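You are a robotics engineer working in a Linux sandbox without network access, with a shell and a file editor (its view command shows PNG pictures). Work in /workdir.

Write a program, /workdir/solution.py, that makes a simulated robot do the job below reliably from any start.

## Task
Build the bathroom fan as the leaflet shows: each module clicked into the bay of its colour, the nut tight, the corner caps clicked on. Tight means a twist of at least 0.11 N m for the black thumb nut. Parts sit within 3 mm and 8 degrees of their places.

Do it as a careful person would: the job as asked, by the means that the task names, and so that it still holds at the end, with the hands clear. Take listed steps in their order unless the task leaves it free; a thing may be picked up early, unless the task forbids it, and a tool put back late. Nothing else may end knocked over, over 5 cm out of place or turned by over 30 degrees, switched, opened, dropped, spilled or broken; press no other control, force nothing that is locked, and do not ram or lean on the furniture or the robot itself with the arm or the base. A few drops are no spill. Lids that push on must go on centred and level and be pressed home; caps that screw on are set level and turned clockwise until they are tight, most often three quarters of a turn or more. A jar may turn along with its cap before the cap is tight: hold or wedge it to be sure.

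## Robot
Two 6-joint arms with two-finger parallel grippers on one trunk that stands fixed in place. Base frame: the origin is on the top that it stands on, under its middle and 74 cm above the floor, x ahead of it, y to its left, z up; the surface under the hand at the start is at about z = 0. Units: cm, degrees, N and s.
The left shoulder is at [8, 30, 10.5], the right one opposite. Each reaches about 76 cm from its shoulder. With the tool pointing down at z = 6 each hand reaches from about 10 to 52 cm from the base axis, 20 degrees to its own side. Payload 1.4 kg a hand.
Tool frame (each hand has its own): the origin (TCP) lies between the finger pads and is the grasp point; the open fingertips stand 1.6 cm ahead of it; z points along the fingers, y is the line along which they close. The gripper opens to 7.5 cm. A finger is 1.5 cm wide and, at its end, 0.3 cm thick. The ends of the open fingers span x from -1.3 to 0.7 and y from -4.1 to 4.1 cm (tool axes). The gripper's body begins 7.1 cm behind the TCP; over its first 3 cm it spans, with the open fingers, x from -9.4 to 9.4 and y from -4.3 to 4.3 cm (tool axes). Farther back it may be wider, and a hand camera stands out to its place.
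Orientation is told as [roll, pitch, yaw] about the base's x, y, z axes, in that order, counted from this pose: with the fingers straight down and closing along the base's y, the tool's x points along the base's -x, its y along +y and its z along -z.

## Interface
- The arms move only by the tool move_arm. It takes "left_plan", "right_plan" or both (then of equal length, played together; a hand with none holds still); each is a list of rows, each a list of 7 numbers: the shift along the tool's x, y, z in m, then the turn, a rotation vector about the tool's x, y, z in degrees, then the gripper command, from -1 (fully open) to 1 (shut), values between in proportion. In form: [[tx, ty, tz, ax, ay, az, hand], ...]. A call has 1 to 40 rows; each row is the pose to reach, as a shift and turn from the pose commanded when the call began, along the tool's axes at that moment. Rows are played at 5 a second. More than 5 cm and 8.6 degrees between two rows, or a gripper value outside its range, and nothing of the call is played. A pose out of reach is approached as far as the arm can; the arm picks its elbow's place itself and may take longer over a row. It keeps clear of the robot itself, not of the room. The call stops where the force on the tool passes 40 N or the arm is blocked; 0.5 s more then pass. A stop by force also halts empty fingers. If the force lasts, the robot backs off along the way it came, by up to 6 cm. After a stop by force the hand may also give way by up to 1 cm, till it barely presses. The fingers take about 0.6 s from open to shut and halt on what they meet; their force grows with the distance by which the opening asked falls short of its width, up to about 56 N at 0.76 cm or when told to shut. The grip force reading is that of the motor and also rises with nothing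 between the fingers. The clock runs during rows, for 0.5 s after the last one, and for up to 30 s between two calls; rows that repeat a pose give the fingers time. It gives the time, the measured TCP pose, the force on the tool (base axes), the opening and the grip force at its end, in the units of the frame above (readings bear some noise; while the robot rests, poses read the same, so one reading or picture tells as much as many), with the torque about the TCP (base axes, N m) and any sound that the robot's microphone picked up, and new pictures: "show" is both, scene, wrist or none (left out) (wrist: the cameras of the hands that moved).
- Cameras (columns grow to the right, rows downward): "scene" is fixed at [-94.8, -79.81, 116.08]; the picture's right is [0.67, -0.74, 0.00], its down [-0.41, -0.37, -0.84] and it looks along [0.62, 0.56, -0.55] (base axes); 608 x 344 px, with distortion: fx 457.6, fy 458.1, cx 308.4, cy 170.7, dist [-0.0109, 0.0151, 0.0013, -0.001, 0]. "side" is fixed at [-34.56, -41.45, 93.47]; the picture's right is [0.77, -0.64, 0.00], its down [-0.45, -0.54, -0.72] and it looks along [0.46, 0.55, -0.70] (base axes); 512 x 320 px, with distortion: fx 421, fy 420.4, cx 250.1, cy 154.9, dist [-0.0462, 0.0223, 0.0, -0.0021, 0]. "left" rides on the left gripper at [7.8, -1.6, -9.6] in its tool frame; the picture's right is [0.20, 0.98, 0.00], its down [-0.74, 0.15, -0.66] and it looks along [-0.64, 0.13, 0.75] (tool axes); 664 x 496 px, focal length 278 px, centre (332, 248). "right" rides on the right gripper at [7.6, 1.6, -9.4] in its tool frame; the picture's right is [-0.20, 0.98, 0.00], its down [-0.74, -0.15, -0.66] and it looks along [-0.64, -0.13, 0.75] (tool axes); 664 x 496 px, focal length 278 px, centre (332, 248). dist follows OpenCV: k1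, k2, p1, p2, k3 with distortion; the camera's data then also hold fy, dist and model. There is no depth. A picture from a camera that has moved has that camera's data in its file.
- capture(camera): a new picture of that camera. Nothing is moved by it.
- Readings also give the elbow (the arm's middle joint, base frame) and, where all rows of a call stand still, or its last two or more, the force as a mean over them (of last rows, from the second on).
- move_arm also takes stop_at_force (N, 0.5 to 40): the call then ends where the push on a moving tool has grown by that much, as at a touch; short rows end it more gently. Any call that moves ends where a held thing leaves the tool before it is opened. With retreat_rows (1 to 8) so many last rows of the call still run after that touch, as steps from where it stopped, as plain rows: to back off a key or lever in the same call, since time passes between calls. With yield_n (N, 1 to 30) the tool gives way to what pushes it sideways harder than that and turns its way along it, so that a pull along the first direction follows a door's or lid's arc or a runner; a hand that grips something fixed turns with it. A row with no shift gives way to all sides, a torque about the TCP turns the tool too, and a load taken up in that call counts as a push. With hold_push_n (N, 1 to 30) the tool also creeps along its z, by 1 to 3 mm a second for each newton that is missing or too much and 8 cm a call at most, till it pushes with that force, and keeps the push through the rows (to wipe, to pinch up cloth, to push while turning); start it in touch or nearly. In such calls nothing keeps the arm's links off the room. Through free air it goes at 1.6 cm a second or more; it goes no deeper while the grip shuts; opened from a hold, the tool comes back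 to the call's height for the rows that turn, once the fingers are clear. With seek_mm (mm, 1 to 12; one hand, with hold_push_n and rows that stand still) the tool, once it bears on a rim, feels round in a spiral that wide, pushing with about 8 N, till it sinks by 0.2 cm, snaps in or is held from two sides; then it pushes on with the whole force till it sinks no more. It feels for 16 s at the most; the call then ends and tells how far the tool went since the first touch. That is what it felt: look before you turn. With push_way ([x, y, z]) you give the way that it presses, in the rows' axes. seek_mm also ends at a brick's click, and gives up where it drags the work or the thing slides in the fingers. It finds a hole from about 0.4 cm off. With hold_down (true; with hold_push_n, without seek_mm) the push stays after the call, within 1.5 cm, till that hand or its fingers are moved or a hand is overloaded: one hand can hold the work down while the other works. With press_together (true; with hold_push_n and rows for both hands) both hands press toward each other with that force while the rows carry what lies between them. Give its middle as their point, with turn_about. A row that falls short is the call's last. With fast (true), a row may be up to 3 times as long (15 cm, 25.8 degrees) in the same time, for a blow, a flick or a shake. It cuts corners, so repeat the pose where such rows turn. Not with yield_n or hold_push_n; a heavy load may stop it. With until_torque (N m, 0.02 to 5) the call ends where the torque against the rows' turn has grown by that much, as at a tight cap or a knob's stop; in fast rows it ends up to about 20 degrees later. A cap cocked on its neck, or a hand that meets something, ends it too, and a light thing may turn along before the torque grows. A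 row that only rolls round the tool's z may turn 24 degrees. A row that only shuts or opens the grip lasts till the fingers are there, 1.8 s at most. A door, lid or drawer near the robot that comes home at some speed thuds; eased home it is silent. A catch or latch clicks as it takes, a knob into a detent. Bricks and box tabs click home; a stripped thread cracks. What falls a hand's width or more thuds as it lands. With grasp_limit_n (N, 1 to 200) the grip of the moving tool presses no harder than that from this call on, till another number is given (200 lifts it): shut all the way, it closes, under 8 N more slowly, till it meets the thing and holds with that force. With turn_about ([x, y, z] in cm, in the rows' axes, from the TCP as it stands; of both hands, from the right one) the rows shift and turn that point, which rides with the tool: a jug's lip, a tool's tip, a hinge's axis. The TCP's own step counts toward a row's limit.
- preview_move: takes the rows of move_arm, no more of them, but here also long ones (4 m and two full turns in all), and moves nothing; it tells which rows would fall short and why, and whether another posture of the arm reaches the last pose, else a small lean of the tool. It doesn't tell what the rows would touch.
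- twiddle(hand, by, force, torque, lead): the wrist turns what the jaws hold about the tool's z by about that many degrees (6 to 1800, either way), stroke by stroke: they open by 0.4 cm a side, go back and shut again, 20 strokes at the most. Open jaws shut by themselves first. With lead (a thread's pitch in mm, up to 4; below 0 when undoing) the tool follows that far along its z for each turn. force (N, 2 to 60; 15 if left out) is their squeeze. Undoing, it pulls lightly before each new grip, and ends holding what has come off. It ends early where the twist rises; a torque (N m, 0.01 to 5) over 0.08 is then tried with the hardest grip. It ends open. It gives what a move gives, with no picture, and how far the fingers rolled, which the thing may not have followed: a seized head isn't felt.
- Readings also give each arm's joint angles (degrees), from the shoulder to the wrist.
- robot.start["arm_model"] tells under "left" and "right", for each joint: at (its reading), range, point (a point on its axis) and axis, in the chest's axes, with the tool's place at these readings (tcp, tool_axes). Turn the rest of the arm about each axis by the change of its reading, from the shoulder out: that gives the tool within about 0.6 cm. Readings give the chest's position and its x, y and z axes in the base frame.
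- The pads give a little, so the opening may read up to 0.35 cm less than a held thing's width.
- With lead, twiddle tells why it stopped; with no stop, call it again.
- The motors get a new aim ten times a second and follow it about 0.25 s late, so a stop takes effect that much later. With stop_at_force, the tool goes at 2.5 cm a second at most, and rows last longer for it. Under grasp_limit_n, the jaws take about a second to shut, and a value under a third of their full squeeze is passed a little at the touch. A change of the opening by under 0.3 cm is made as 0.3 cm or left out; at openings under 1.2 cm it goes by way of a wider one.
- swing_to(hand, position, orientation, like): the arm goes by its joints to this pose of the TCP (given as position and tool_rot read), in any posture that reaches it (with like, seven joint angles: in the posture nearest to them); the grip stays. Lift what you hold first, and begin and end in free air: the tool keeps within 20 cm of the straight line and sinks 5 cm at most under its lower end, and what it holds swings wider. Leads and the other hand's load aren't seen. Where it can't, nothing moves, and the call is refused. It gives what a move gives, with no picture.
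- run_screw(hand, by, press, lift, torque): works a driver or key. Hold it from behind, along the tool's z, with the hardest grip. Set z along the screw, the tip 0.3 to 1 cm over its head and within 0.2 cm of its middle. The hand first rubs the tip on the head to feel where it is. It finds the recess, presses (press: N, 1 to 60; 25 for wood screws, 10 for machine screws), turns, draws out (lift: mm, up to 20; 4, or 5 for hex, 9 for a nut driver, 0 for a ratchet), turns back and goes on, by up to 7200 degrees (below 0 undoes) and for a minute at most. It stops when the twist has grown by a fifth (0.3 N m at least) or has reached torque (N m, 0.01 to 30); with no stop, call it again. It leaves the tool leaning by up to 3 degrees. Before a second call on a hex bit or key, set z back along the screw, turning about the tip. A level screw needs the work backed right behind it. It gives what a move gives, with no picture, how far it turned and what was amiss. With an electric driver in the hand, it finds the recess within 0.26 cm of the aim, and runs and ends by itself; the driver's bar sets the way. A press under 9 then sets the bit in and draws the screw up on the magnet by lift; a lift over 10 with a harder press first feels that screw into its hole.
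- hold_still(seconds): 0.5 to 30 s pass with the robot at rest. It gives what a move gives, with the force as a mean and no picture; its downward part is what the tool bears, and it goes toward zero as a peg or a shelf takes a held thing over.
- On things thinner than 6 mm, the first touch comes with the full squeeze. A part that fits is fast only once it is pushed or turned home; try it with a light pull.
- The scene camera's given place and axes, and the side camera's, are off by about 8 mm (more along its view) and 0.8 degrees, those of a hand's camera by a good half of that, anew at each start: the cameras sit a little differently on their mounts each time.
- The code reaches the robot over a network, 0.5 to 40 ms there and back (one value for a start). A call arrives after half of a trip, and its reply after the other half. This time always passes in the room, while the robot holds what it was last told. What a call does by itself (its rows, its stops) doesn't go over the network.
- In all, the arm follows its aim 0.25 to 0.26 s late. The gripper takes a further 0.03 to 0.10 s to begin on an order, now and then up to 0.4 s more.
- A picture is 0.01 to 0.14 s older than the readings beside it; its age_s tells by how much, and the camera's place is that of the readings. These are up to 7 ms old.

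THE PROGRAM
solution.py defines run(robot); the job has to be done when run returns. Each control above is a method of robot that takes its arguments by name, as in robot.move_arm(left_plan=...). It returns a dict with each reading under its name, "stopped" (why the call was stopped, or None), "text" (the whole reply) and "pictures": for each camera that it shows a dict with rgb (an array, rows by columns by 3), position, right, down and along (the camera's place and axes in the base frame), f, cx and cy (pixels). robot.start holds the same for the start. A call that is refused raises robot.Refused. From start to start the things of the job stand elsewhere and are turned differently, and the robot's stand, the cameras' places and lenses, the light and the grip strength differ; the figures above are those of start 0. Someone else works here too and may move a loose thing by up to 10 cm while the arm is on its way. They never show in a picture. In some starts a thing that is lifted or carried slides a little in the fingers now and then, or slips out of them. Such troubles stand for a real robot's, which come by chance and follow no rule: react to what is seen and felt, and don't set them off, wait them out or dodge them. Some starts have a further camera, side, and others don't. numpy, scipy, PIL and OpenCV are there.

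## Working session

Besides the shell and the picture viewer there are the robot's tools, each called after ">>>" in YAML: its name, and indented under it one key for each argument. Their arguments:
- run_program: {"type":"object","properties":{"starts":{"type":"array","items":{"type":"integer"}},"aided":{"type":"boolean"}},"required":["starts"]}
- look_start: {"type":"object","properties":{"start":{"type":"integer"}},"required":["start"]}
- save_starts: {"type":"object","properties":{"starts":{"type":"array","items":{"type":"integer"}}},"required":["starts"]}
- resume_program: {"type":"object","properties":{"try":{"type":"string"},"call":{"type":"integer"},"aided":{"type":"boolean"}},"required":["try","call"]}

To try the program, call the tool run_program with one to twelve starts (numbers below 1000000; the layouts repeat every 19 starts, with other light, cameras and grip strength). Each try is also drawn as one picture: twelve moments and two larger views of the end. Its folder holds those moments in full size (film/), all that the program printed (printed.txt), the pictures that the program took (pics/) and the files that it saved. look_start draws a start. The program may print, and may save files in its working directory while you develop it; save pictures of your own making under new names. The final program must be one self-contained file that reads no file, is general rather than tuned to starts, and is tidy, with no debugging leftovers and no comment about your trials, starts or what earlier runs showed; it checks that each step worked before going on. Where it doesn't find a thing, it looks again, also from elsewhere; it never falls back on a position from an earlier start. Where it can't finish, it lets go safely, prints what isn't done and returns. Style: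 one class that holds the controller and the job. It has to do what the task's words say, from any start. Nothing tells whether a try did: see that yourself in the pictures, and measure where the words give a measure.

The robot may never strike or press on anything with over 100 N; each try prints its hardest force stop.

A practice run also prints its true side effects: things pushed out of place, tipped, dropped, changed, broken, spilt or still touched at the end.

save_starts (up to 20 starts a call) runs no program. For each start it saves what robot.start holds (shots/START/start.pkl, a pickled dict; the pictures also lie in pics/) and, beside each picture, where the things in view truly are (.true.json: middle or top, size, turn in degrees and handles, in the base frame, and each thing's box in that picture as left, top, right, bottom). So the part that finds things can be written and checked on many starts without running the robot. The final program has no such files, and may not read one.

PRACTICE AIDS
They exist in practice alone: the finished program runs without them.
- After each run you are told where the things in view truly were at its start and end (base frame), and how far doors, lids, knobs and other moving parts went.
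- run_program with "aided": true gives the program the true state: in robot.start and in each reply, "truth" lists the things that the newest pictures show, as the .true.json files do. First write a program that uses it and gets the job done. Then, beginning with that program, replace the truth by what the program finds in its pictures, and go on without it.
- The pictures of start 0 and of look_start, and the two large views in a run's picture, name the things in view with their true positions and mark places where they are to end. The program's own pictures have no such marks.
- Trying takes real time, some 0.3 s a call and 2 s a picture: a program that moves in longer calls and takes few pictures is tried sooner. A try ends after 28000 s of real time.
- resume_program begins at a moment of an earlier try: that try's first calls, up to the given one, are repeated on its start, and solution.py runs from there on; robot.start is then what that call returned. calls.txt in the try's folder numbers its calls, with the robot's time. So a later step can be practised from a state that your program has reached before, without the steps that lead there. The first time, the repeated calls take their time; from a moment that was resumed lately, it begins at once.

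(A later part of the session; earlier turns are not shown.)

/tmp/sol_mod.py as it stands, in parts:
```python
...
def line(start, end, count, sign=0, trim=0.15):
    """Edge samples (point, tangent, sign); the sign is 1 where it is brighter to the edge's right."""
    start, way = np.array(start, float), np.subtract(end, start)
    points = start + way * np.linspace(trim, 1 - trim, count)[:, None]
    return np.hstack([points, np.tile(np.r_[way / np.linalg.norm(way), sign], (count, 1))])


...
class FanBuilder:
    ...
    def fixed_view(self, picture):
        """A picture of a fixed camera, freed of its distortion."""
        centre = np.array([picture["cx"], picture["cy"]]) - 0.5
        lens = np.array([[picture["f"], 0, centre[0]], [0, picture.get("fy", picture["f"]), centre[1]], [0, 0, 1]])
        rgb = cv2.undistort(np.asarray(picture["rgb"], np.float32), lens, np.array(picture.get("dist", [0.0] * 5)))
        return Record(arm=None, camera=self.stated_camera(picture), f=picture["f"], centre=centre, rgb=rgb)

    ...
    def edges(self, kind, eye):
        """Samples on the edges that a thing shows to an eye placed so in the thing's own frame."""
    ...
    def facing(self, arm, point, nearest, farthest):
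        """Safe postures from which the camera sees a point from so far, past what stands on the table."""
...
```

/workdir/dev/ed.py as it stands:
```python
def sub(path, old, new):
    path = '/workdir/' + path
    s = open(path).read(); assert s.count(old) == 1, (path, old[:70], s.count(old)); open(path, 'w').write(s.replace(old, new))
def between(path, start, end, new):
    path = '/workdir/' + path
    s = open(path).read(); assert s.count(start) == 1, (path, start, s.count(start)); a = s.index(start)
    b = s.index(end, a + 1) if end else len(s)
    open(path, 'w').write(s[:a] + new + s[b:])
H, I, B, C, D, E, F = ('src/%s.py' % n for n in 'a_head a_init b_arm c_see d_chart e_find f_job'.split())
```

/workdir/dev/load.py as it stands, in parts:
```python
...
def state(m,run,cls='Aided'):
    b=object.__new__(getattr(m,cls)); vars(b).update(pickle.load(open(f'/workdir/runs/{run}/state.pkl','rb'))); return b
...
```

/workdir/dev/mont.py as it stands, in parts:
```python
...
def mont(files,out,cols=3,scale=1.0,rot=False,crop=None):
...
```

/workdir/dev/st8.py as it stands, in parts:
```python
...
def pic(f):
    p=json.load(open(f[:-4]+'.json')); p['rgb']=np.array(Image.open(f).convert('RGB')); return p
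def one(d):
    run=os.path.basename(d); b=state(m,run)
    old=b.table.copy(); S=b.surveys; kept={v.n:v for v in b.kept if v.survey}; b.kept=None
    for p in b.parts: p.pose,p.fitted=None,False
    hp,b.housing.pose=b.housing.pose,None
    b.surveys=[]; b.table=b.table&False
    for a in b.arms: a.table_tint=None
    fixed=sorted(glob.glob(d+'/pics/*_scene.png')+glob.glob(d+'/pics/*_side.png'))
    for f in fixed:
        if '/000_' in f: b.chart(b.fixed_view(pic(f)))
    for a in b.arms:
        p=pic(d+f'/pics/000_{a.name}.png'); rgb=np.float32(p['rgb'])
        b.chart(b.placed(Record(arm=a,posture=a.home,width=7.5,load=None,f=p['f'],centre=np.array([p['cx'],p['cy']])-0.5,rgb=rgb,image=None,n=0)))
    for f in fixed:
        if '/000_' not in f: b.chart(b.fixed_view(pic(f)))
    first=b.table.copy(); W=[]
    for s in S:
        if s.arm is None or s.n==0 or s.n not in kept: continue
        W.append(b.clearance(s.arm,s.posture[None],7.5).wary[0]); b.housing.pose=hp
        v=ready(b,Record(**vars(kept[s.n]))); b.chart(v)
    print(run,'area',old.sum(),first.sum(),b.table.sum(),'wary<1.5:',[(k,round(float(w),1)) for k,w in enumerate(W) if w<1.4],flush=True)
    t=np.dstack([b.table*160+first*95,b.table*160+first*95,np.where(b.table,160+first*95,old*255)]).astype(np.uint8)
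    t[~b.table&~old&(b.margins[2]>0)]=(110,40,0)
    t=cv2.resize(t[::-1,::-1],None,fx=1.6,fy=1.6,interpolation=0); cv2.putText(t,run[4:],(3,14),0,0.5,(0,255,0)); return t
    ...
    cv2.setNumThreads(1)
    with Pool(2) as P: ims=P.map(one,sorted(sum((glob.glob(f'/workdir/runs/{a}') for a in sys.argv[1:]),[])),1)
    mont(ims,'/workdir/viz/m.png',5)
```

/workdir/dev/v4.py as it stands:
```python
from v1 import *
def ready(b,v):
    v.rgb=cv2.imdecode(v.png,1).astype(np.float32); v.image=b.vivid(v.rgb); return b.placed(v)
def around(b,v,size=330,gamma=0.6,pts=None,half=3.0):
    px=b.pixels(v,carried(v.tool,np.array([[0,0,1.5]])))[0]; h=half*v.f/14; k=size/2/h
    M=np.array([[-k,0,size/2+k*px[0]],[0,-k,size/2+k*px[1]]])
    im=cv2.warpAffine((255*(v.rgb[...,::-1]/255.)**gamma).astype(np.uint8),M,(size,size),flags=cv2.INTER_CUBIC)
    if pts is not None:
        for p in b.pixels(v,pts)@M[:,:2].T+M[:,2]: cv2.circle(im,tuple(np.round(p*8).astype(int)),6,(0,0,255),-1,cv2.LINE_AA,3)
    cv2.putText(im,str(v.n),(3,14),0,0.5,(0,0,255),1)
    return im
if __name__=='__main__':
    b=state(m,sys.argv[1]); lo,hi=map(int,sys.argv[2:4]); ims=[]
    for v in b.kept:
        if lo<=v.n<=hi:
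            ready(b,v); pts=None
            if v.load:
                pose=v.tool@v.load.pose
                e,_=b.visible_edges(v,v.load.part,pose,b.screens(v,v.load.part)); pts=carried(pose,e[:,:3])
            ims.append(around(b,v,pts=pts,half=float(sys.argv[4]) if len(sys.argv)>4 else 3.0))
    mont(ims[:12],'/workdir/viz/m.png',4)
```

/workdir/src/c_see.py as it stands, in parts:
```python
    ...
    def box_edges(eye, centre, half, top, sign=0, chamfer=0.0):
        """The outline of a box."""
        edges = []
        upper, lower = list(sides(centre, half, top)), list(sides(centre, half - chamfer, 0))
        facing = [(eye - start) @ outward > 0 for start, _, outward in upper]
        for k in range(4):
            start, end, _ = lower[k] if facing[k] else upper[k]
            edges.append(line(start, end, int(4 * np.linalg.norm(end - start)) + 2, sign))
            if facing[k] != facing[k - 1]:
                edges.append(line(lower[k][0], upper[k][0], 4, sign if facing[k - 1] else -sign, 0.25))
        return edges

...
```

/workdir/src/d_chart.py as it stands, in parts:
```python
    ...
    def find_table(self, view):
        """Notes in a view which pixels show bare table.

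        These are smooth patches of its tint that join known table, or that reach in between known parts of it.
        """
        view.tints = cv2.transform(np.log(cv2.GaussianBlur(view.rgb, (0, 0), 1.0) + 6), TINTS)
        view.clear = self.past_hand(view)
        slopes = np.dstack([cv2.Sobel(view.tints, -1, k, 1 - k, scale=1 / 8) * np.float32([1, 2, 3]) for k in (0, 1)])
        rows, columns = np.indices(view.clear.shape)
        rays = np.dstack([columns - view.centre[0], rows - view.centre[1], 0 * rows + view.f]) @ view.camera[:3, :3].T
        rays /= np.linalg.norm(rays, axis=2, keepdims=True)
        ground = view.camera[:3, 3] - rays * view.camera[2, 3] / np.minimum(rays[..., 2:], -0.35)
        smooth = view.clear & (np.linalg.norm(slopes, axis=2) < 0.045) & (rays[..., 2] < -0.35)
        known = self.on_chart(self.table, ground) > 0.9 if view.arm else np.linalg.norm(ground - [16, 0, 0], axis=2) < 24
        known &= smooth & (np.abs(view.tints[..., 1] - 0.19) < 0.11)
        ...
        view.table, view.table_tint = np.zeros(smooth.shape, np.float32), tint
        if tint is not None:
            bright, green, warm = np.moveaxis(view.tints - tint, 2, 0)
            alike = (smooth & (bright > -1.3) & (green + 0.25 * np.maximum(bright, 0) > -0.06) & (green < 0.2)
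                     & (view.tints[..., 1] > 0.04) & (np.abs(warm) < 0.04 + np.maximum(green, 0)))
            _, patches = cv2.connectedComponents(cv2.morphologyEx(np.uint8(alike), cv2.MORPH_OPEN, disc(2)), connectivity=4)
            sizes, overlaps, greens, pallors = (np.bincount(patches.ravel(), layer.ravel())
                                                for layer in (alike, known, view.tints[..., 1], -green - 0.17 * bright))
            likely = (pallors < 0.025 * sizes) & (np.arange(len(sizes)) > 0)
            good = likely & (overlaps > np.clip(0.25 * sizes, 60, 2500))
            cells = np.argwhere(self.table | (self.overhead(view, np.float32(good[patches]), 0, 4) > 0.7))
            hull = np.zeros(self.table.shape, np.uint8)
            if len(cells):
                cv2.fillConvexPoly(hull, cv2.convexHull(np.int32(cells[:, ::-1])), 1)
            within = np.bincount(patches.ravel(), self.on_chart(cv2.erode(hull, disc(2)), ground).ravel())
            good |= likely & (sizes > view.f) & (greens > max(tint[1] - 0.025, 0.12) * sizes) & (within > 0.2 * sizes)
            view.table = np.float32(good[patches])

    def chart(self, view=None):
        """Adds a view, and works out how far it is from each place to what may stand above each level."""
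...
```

View /workdir/viz/m.png

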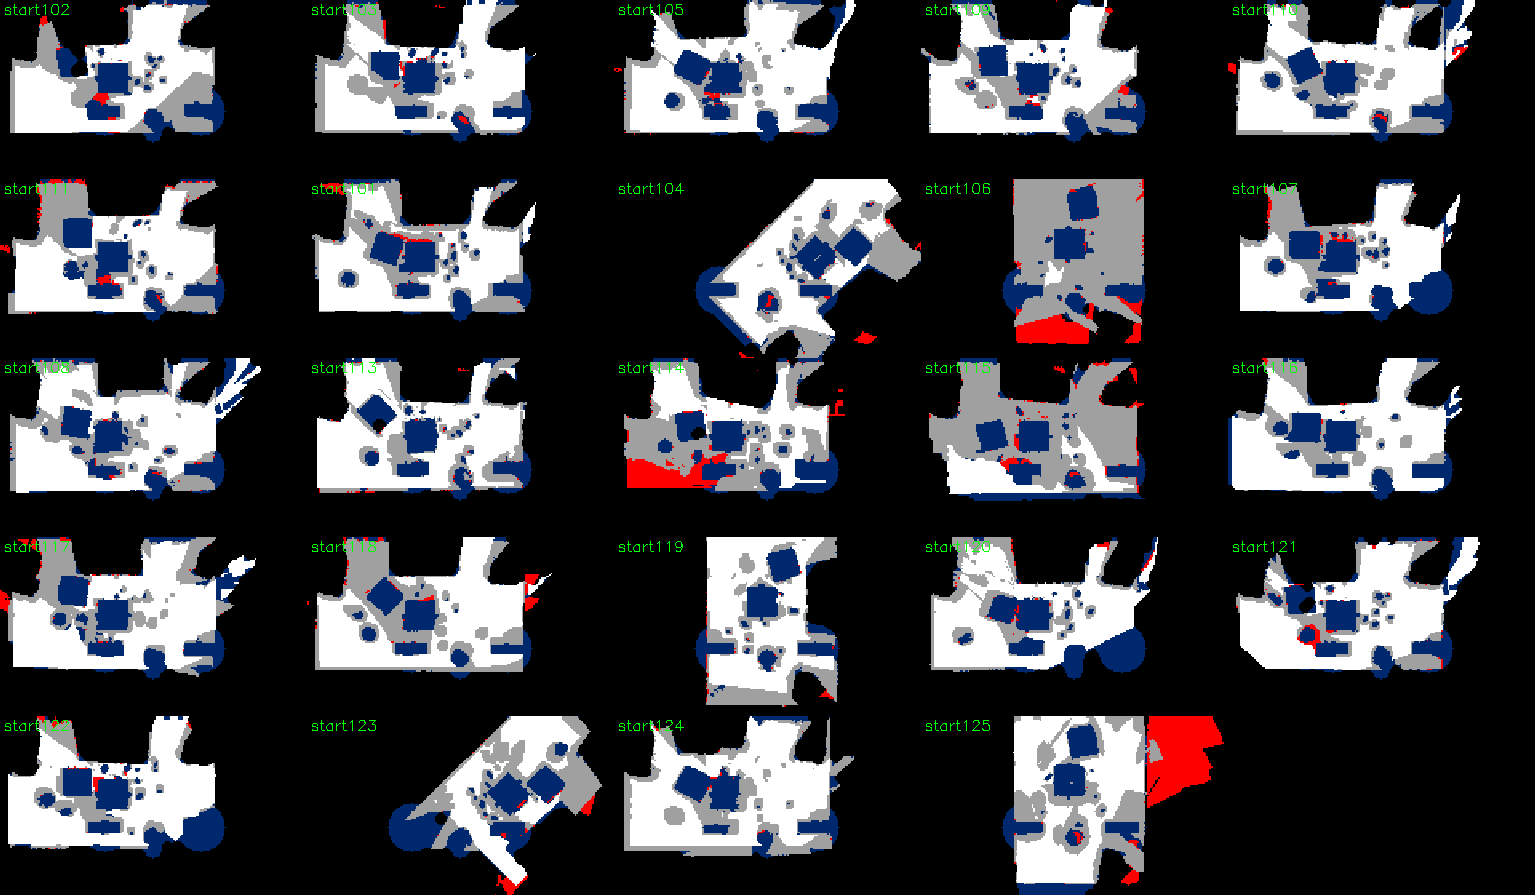

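```bash
cd /workdir/dev; python3 - <<'EOF'
from ed import *
sub(D,'''            likely = (pallors < 0.025 * sizes) & (np.arange(len(sizes)) > 0)
''','''            likely = (pallors < 0.025 * sizes) | (overlaps == overlaps[1:].max(initial=0))
            likely[0] = False
''')
sub(D,'''        These are smooth patches of its tint that join known table, or that reach in between known parts of it.
''','''        These are smooth patches of its tint, and not of the wall's paler one, that join known table or reach in
        between known parts of it.
''')
EOF
grep -n "likely" ../src/d_chart.py
time OMP_NUM_THREADS=1 OPENBLAS_NUM_THREADS=1 python3 st8.py '038*' '037*' '035_start10[235]' 035_start109 '035_start11[01]' 2>&1 | grep -v '^ *\[' | cut -c1-200
```

```text
58:            likely = (pallors < 0.025 * sizes) | (overlaps == overlaps[1:].max(initial=0))
59:            likely[0] = False
60:            good = likely & (overlaps > np.clip(0.25 * sizes, 60, 2500))
66:            good |= likely & (sizes > view.f) & (greens > max(tint[1] - 0.025, 0.12) * sizes) & (within > 0.2 * sizes)
035_start102 area 6514 4070 6444 wary<1.5: [(0, -4.2), (7, -1.2), (12, -5.5)]
035_start103 area 7000 4665 6940 wary<1.5: [(0, -4.0), (2, -2.6), (12, -0.6), (13, 0.9), (14, 0.7)]
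035_start105 area 7051 5224 7025 wary<1.5: [(0, -3.8)]
035_start109 area 6821 4673 6749 wary<1.5: [(0, -4.4)]
035_start110 area 7534 5260 7449 wary<1.5: [(0, -3.5), (1, -3.9), (4, 1.4)]
035_start111 area 7072 4418 6886 wary<1.5: [(0, -2.9)]
037_start101 area 6759 4807 6827 wary<1.5: [(0, -4.6)]
037_start104 area 6796 4099 6672 wary<1.5: [(0, -1.9), (6, -0.2)]
037_start106 area 6375 107 5480 wary<1.5: [(0, -4.6), (1, -3.8), (2, -11.8), (3, -15.4), (4, -6.4), (5, -4.8), (8, -0.9), (10, -4.7), (13, -10.0)]
037_start107 area 5987 4832 6000 wary<1.5: [(0, -3.8), (2, 1.3)]
037_start113 area 6834 5001 6813 wary<1.5: [(2, 1.3)]
037_start108 area 7555 5283 7567 wary<1.5: [(0, -4.7)]
038_start114 area 6336 2365 5586 wary<1.5: [(0, -5.8), (1, -1.6), (3, -3.2), (4, -2.4), (6, -2.5), (9, -0.9)]
038_start115 area 6902 1446 6746 wary<1.5: [(0, -7.2), (1, -5.8), (4, -0.4), (10, -0.3)]
038_start116 area 7225 5442 7207 wary<1.5: [(0, -3.8), (10, -0.5), (11, 1.1)]
038_start117 area 7496 4994 7359 wary<1.5: [(0, -4.2), (1, -5.8), (3, 1.3)]
038_start118 area 7549 5118 7410 wary<1.5: [(0, -4.2), (2, -2.1), (6, 0.4), (7, -0.5), (15, 0.9), (23, 1.2), (26, -0.2)]
038_start119 area 6101 3955 6055 wary<1.5: [(11, 1.2), (20, -0.3)]
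038_start120 area 6438 4661 6422 wary<1.5: [(0, -4.6)]
038_start121 area 6685 5044 6681 wary<1.5: [(0, -4.5), (2, -1.7), (7, 0.6), (9, -4.3)]
038_start122 area 6207 4803 6124 wary<1.5: [(0, -3.9), (4, -1.0), (9, -1.3), (10, 0.0), (11, -0.4), (12, -3.1)]
038_start123 area 5197 2601 5030 wary<1.5: [(0, -2.5), (6, -4.6), (7, -3.0), (8, -5.5)]
038_start124 area 7750 5113 7759 wary<1.5: [(0, -3.8), (19, 1.0)]
038_start125 area 8943 4166 6967 wary<1.5: [(30, -1.4)]
real	1m28.254s
user	2m30.781s
sys	0m5.262s
```

View /workdir/viz/m.png

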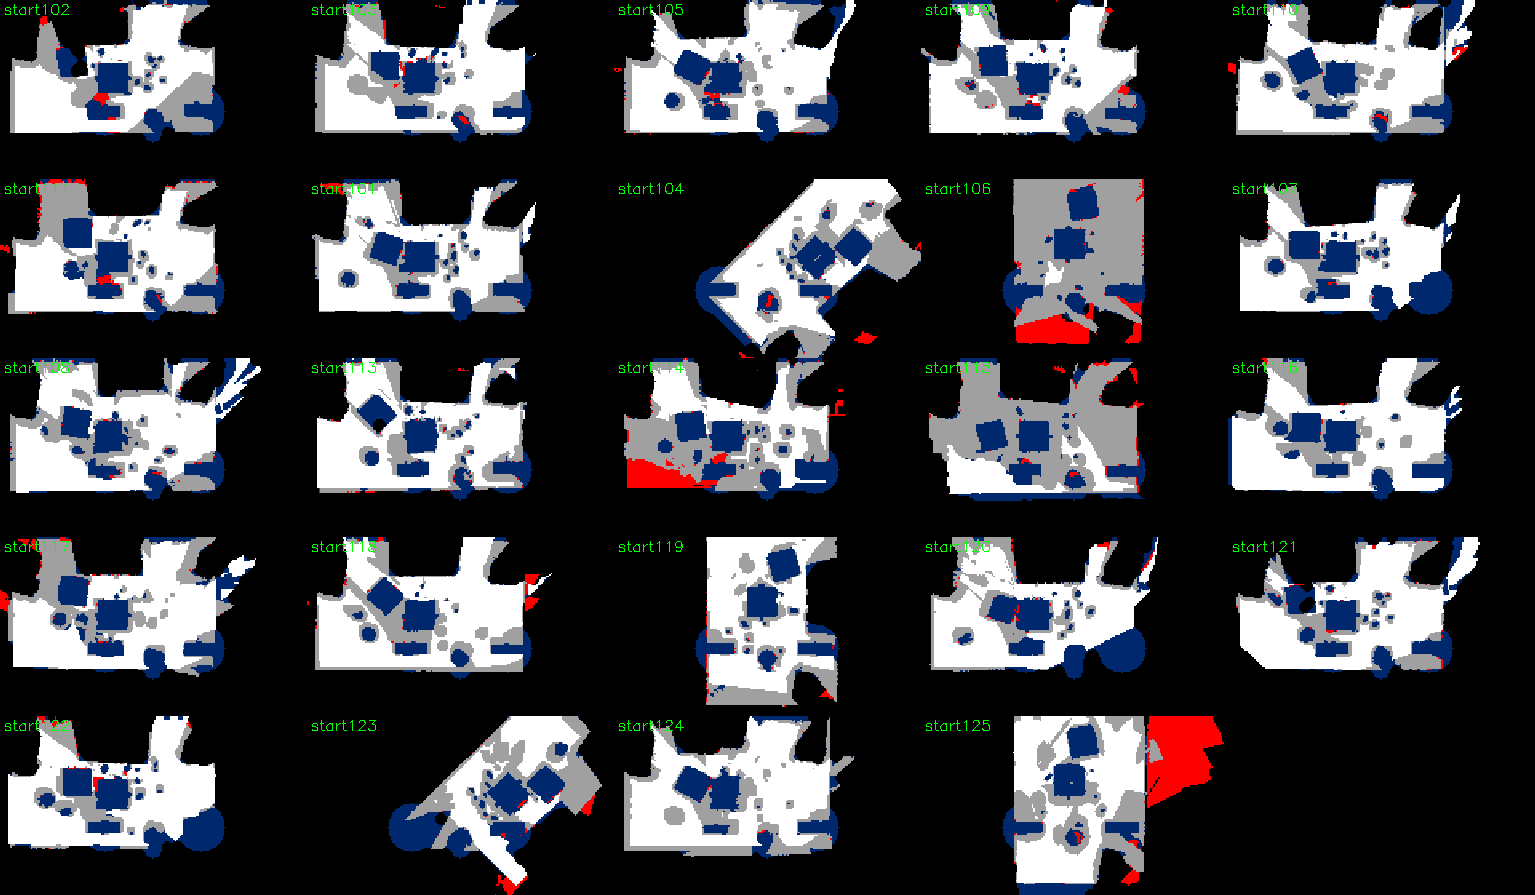

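```bash
cd /workdir/dev; cat > v15.py <<'EOF'
"""v15.py RUN.. : the fixed cameras' table masks with the current code"""
from st8 import *
ims=[]
for run in sys.argv[1:]:
    d='/workdir/runs/'+run; b=state(m,run); b.kept=None
    for p in b.parts: p.pose,p.fitted=None,False
    b.housing.pose=None; b.surveys=[]; b.table=b.table&False
    for f in sorted(glob.glob(d+'/pics/*_scene.png')+glob.glob(d+'/pics/*_side.png'))[-2:]:
        v=b.fixed_view(pic(f)); b.chart(v)
        im=np.clip(v.rgb[...,::-1],0,255).astype(np.uint8).copy(); im[v.table>0.5,2]=np.minimum(im[v.table>0.5,2].astype(int)+90,255)
        im=cv2.resize(im,(608,344)); cv2.putText(im,run+f[-14:],(5,20),0,0.6,(0,0,255),2); ims.append(im); print(run,f[-14:],v.table_tint)
mont(ims,'/workdir/viz/m.png',2)
EOF
python3 v15.py 037_start106 038_start114 038_start115
```

```text
037_start106 /008_scene.png [ 4.77  0.15 -0.  ]
037_start106 s/009_side.png [ 4.79  0.12 -0.02]
038_start114 /008_scene.png [ 4.76  0.17 -0.04]
038_start114 s/009_side.png [ 4.77  0.17 -0.07]
038_start115 /008_scene.png [ 4.95  0.14 -0.04]
038_start115 s/009_side.png [ 4.88  0.15 -0.05]
```

View /workdir/viz/m.png

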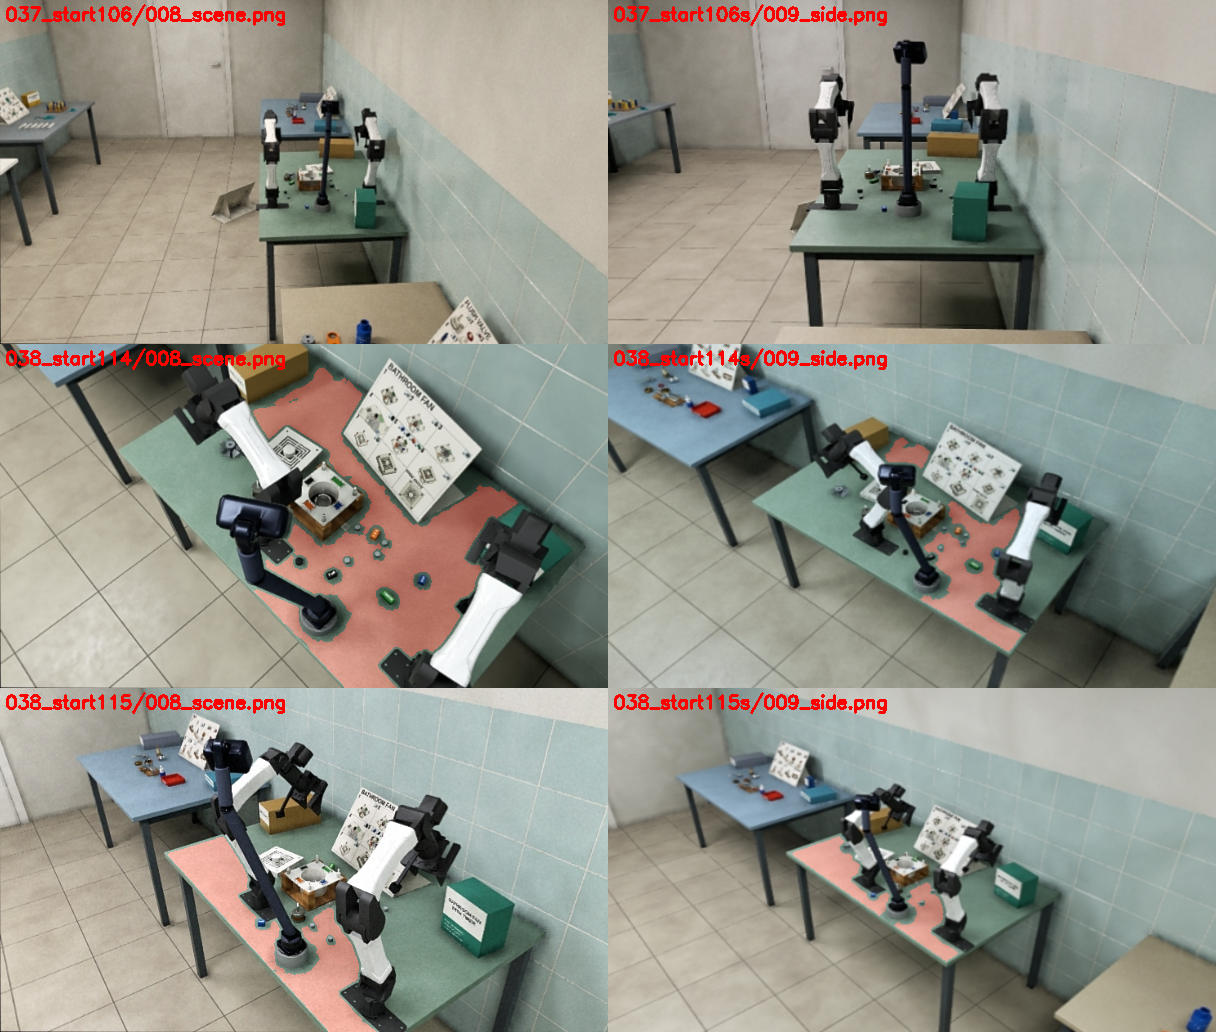

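```bash
cd /workdir/dev; grep -n -A8 "_, patches" /tmp/src_035/d_chart.py; grep -n '"""Notes in a view' -A2 /tmp/src_035/d_chart.py
```

```text
51:            _, patches = cv2.connectedComponents(cv2.morphologyEx(np.uint8(alike), cv2.MORPH_OPEN, disc(2)), connectivity=4)
52-            sizes, overlaps, greens = (np.bincount(patches.ravel(), layer.ravel()) for layer in (alike, known, view.tints[..., 1]))
53-            good = (overlaps > np.clip(0.25 * sizes, 60, 2500)) | (sizes > view.f) & (greens > max(tint[1] - 0.025, 0.12) * sizes)
54-            view.table = np.float32(good[patches] & (patches > 0))
55-
56-    def chart(self, view=None):
57-        """Adds a view, and works out how far it is from each place to what may stand above each level."""
58-        if view is not None:
59-            self.find_table(view)
30:        """Notes in a view which pixels show bare table: smooth patches of the tint that known table has."""
31-        view.tints = cv2.transform(np.log(cv2.GaussianBlur(view.rgb, (0, 0), 1.0) + 6), TINTS)
32-        view.clear = self.past_hand(view)
```

```bash
cd /workdir/dev; python3 - <<'EOF'
from ed import *
between(D,'''            likely = (pallors''','''    def chart(self''','''            joined = (overlaps > np.clip(0.25 * sizes, 60, 2500)) & ((pallors < 0.025 * sizes) | (overlaps == overlaps[1:].max(initial=0)))
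            green_enough = (sizes > view.f) & (greens > max(tint[1] - 0.025, 0.12) * sizes) & (pallors < 0.015 * sizes)
            view.table = np.float32((joined | green_enough)[patches] & (patches > 0))

''')
sub(D,'''        """Notes in a view which pixels show bare table.

        These are smooth patches of its tint, and not of the wall's paler one, that join known table or reach in
        between known parts of it.
        """
''','''        """Notes in a view which pixels show bare table: smooth patches of its tint, not of the wall's paler one."""
''')
EOF
sed -n 28,62p ../src/d_chart.py | tail -14
time OMP_NUM_THREADS=1 OPENBLAS_NUM_THREADS=1 python3 st8.py '038*' '037*' '035_start10[235]' 035_start109 '035_start11[01]' 2>&1 | grep -v '^ *\[' | cut -c1-200
```

```text
            alike = (smooth & (bright > -1.3) & (green + 0.25 * np.maximum(bright, 0) > -0.06) & (green < 0.2)
                     & (view.tints[..., 1] > 0.04) & (np.abs(warm) < 0.04 + np.maximum(green, 0)))
            _, patches = cv2.connectedComponents(cv2.morphologyEx(np.uint8(alike), cv2.MORPH_OPEN, disc(2)), connectivity=4)
            sizes, overlaps, greens, pallors = (np.bincount(patches.ravel(), layer.ravel())
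                                                for layer in (alike, known, view.tints[..., 1], -green - 0.17 * bright))
            joined = (overlaps > np.clip(0.25 * sizes, 60, 2500)) & ((pallors < 0.025 * sizes) | (overlaps == overlaps[1:].max(initial=0)))
            green_enough = (sizes > view.f) & (greens > max(tint[1] - 0.025, 0.12) * sizes) & (pallors < 0.015 * sizes)
            view.table = np.float32((joined | green_enough)[patches] & (patches > 0))

    def chart(self, view=None):
        """Adds a view, and works out how far it is from each place to what may stand above each level."""
        if view is not None:
            self.find_table(view)
            self.surveys.append(Record(**{**vars(view), "rgb": None, "image": None, "tints": None, "spent": True}))
035_start102 area 6514 4164 6450 wary<1.5: [(0, -4.2), (7, -0.6), (12, -5.5)]
035_start103 area 7000 4662 6937 wary<1.5: [(0, -4.0), (2, -2.6), (12, -0.6), (13, 0.9), (14, 0.7)]
035_start105 area 7051 5222 7024 wary<1.5: [(0, -3.8)]
035_start109 area 6821 4660 6746 wary<1.5: [(0, -6.1)]
035_start110 area 7534 5143 7447 wary<1.5: [(0, -3.5), (1, -3.9), (4, 1.4)]
035_start111 area 7072 4836 6907 wary<1.5: [(0, -2.9)]
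037_start101 area 6759 4807 6827 wary<1.5: [(0, -4.6)]
037_start104 area 6796 4181 6671 wary<1.5: [(0, -1.9), (6, -0.2)]
037_start106 area 6375 2466 6213 wary<1.5: [(0, -2.2)]
037_start107 area 5987 4832 6000 wary<1.5: [(0, -3.8), (2, 1.3)]
037_start113 area 6834 5001 6813 wary<1.5: [(2, 1.3)]
037_start108 area 7555 5283 7567 wary<1.5: [(0, -4.7)]
038_start114 area 6336 3834 6092 wary<1.5: [(0, -5.8), (3, -3.5), (4, -2.4), (9, -0.9)]
038_start115 area 6902 3591 6812 wary<1.5: [(0, -2.1), (10, -0.3)]
038_start116 area 7225 5442 7207 wary<1.5: [(0, -3.8), (10, -0.5), (11, 1.1)]
038_start117 area 7496 5295 7368 wary<1.5: [(0, -4.2), (1, -5.8), (3, 1.3)]
038_start118 area 7549 4993 7400 wary<1.5: [(0, -4.2), (2, -2.1), (6, 0.4), (7, -0.5), (15, 0.9), (23, 1.2), (26, -0.2)]
038_start119 area 6101 3955 6055 wary<1.5: [(11, 1.2), (20, -0.3)]
038_start120 area 6438 4661 6422 wary<1.5: [(0, -4.6)]
038_start121 area 6685 5044 6681 wary<1.5: [(0, -4.5), (2, -1.7), (7, 0.6), (9, -4.3)]
038_start122 area 6207 4803 6124 wary<1.5: [(0, -3.9), (4, -1.0), (9, -1.3), (10, 0.0), (11, -0.4), (12, -3.1)]
038_start123 area 5197 2456 5024 wary<1.5: [(0, -2.5), (2, 1.3), (4, 0.9), (6, -1.5), (7, -9.3), (8, -3.1), (10, 0.7)]
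038_start124 area 7750 5113 7759 wary<1.5: [(0, -3.8), (19, 1.0)]
038_start125 area 8943 4166 6967 wary<1.5: [(30, -1.4)]
real	1m8.407s
user	2m2.068s
sys	0m4.654s
```

View /workdir/viz/m.png

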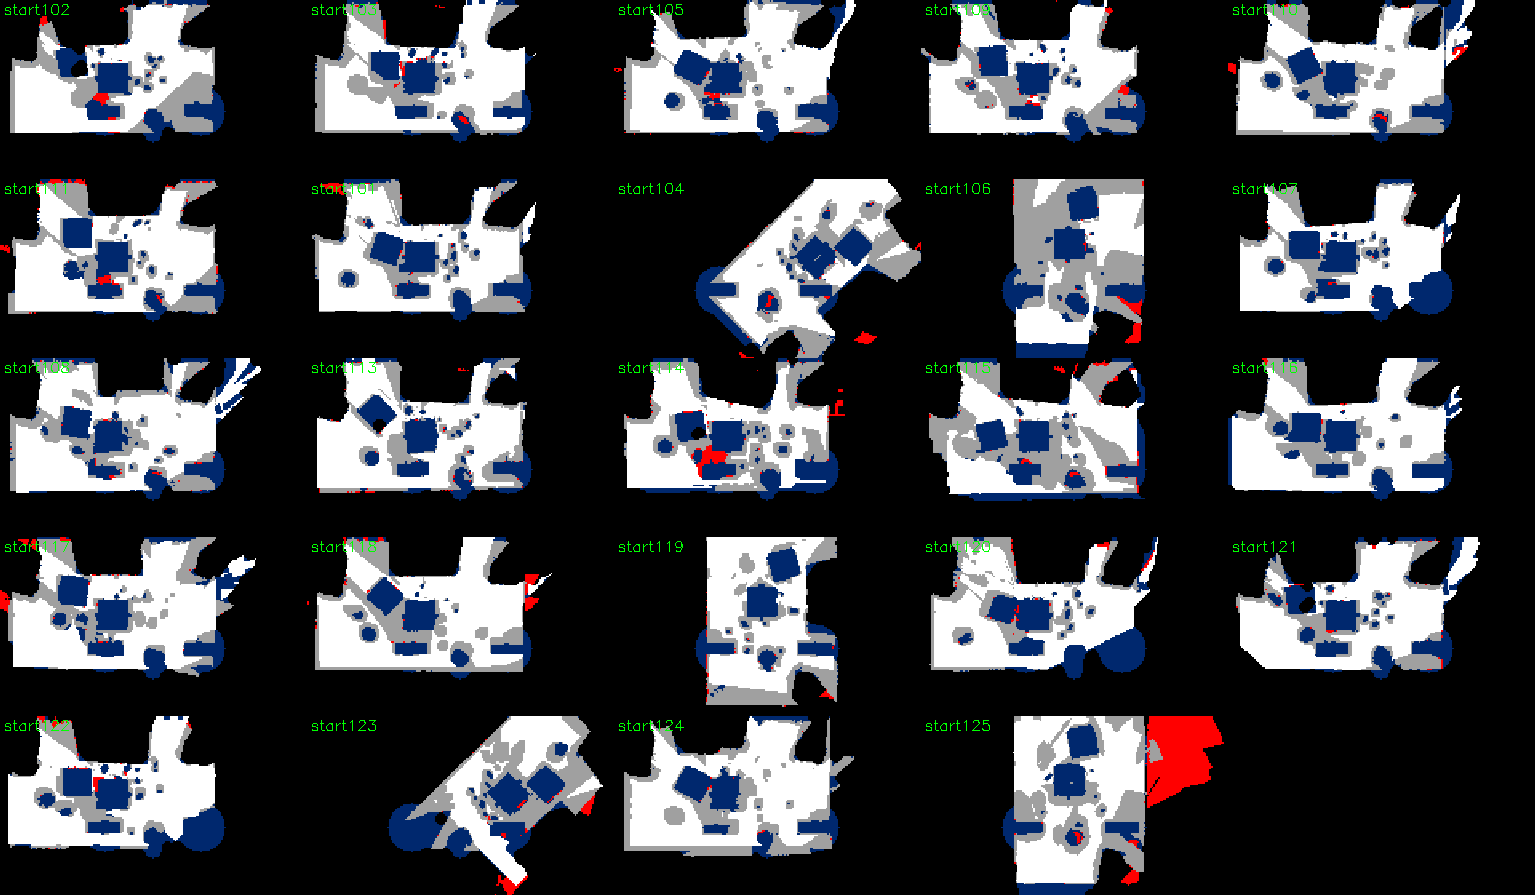

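```bash
cd /workdir/dev; python3 v12.py 038_start125 black 30.8,-10.2,7 444,447,451,455,480,483 | tail -6; cp ../viz/m.png /tmp/before.png; python3 - <<'EOF'
from ed import *
sub(C,'''            edges.append(line(start, end, int(4 * np.linalg.norm(end - start)) + 2, sign))
''','''            edges.append(line(start, end, int(4 * np.linalg.norm(end - start)) + 2, sign * facing[k]))
''')
sub(C,'''        """The outline of a box."""
''','''        """The outline of a box; the sign doesn't hold for its top, which may shine."""
''')
EOF
python3 v12.py 038_start125 black 30.8,-10.2,7 444,447,451,455,480,483 | tail -6; ls st*.py | while read f; do echo $f $(head -1 $f | cut -c1-150); done
```

```text
#455 black q0.78 n40 off -0.14 -0.10 0.42 -0.0 0.1 -0.1
455 0.7843137254901961 [-0.14 -0.1   0.42 -0.04  0.13 -0.07]
#480 black q0.81 n42 off 0.01 -0.05 -0.31 -0.1 0.8 0.0
480 0.8076923076923077 [ 0.01 -0.05 -0.31 -0.08  0.84  0.04]
#483 black q0.90 n46 off 0.32 -0.05 -0.33 -0.0 -0.0 -0.6
483 0.9019607843137255 [ 0.32 -0.05 -0.33 -0.03 -0.   -0.62]
#455 black q0.92 n47 off -0.13 -0.01 0.02 0.0 0.4 1.2
455 0.9215686274509803 [-0.13 -0.01  0.02  0.01  0.45  1.2 ]
#480 black q0.87 n45 off 0.01 -0.02 -0.28 -0.3 0.9 0.1
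480 0.8653846153846154 [ 0.01 -0.02 -0.28 -0.27  0.9   0.06]
#483 black q0.98 n50 off 0.19 -0.02 -0.20 -0.0 0.0 -0.4
483 0.9803921568627451 [ 0.19 -0.02 -0.2  -0.01  0.   -0.43]
st1.py from dsl import aid.py base.py bias.py build.py cal0.py chk.pkl chk3.py chk4.py crop.py ds.py dsl.py ed.py ex10.py ex11.py ex12.py ex13.py ex14.py ex15.py ex16.py ex17.py ex18.py ex19.py ex2.py ex3.py ex4.py ex5.py ex6.py ex7.py ex8.py ex9.py feas.py feas2.py feas2_lib.py feas3.py feas4.py feas5.py feas6.py feas7.py feas8.py fit_cal.py fit_fing.py fit_fing2.py fit_housing.py fit_parts.py fit_parts2.py fitchk.py fitchk2.py geo.py go.sh hous.pkl jig.py job.py kin.py last.sh lay.py load.py main.py mk14.py mk15.py mk17.py mont.py pic.py prep.py rd.py res.py resume.py seg.py shapefit.py show.sh spy.py st1.py st2.py st3.py st4.py st5.py st6.py st7.py st8.py sum.py t1.py v1.py v10.py v11.py v12.py v13.py v14.py v15.py v2.py v3.py v4.py v5.py v6.py v7.py v8.py v9.py
st2.py from dsl import aid.py base.py bias.py build.py cal0.py chk.pkl chk3.py chk4.py crop.py ds.py dsl.py ed.py ex10.py ex11.py ex12.py ex13.py ex14.py ex15.py ex16.py ex17.py ex18.py ex19.py ex2.py ex3.py ex4.py ex5.py ex6.py ex7.py ex8.py ex9.py feas.py feas2.py feas2_lib.py feas3.py feas4.py feas5.py feas6.py feas7.py feas8.py fit_cal.py fit_fing.py fit_fing2.py fit_housing.py fit_parts.py fit_parts2.py fitchk.py fitchk2.py geo.py go.sh hous.pkl jig.py job.py kin.py last.sh lay.py load.py main.py mk14.py mk15.py mk17.py mont.py pic.py prep.py rd.py res.py resume.py seg.py shapefit.py show.sh spy.py st1.py st2.py st3.py st4.py st5.py st6.py st7.py st8.py sum.py t1.py v1.py v10.py v11.py v12.py v13.py v14.py v15.py v2.py v3.py v4.py v5.py v6.py v7.py v8.py v9.py
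st3.py from dsl import aid.py base.py bias.py build.py cal0.py chk.pkl chk3.py chk4.py crop.py ds.py dsl.py ed.py ex10.py ex11.py ex12.py ex13.py ex14.py ex15.py ex16.py ex17.py ex18.py ex19.py ex2.py ex3.py ex4.py ex5.py ex6.py ex7.py ex8.py ex9.py feas.py feas2.py feas2_lib.py feas3.py feas4.py feas5.py feas6.py feas7.py feas8.py fit_cal.py fit_fing.py fit_fing2.py fit_housing.py fit_parts.py fit_parts2.py fitchk.py fitchk2.py geo.py go.sh hous.pkl jig.py job.py kin.py last.sh lay.py load.py main.py mk14.py mk15.py mk17.py mont.py pic.py prep.py rd.py res.py resume.py seg.py shapefit.py show.sh spy.py st1.py st2.py st3.py st4.py st5.py st6.py st7.py st8.py sum.py t1.py v1.py v10.py v11.py v12.py v13.py v14.py v15.py v2.py v3.py v4.py v5.py v6.py v7.py v8.py v9.py
st4.py from dsl import aid.py base.py bias.py build.py cal0.py chk.pkl chk3.py chk4.py crop.py ds.py dsl.py ed.py ex10.py ex11.py ex12.py ex13.py ex14.py ex15.py ex16.py ex17.py ex18.py ex19.py ex2.py ex3.py ex4.py ex5.py ex6.py ex7.py ex8.py ex9.py feas.py feas2.py feas2_lib.py feas3.py feas4.py feas5.py feas6.py feas7.py feas8.py fit_cal.py fit_fing.py fit_fing2.py fit_housing.py fit_parts.py fit_parts2.py fitchk.py fitchk2.py geo.py go.sh hous.pkl jig.py job.py kin.py last.sh lay.py load.py main.py mk14.py mk15.py mk17.py mont.py pic.py prep.py rd.py res.py resume.py seg.py shapefit.py show.sh spy.py st1.py st2.py st3.py st4.py st5.py st6.py st7.py st8.py sum.py t1.py v1.py v10.py v11.py v12.py v13.py v14.py v15.py v2.py v3.py v4.py v5.py v6.py v7.py v8.py v9.py
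st5.py """st5.py PATTERN KIND: crops at the true place, with lead score and fit"""
st6.py """st6.py RUNS.. : replays the charting with the current code; wary room at each survey posture; chart pictures"""
st7.py """st7.py RUNS.. : colour statistics of smooth patches, on the table and beyond its right edge"""
st8.py """st8.py RUNS.. : replays all charting (fixed cameras too) with the current code; chart pictures"""
```

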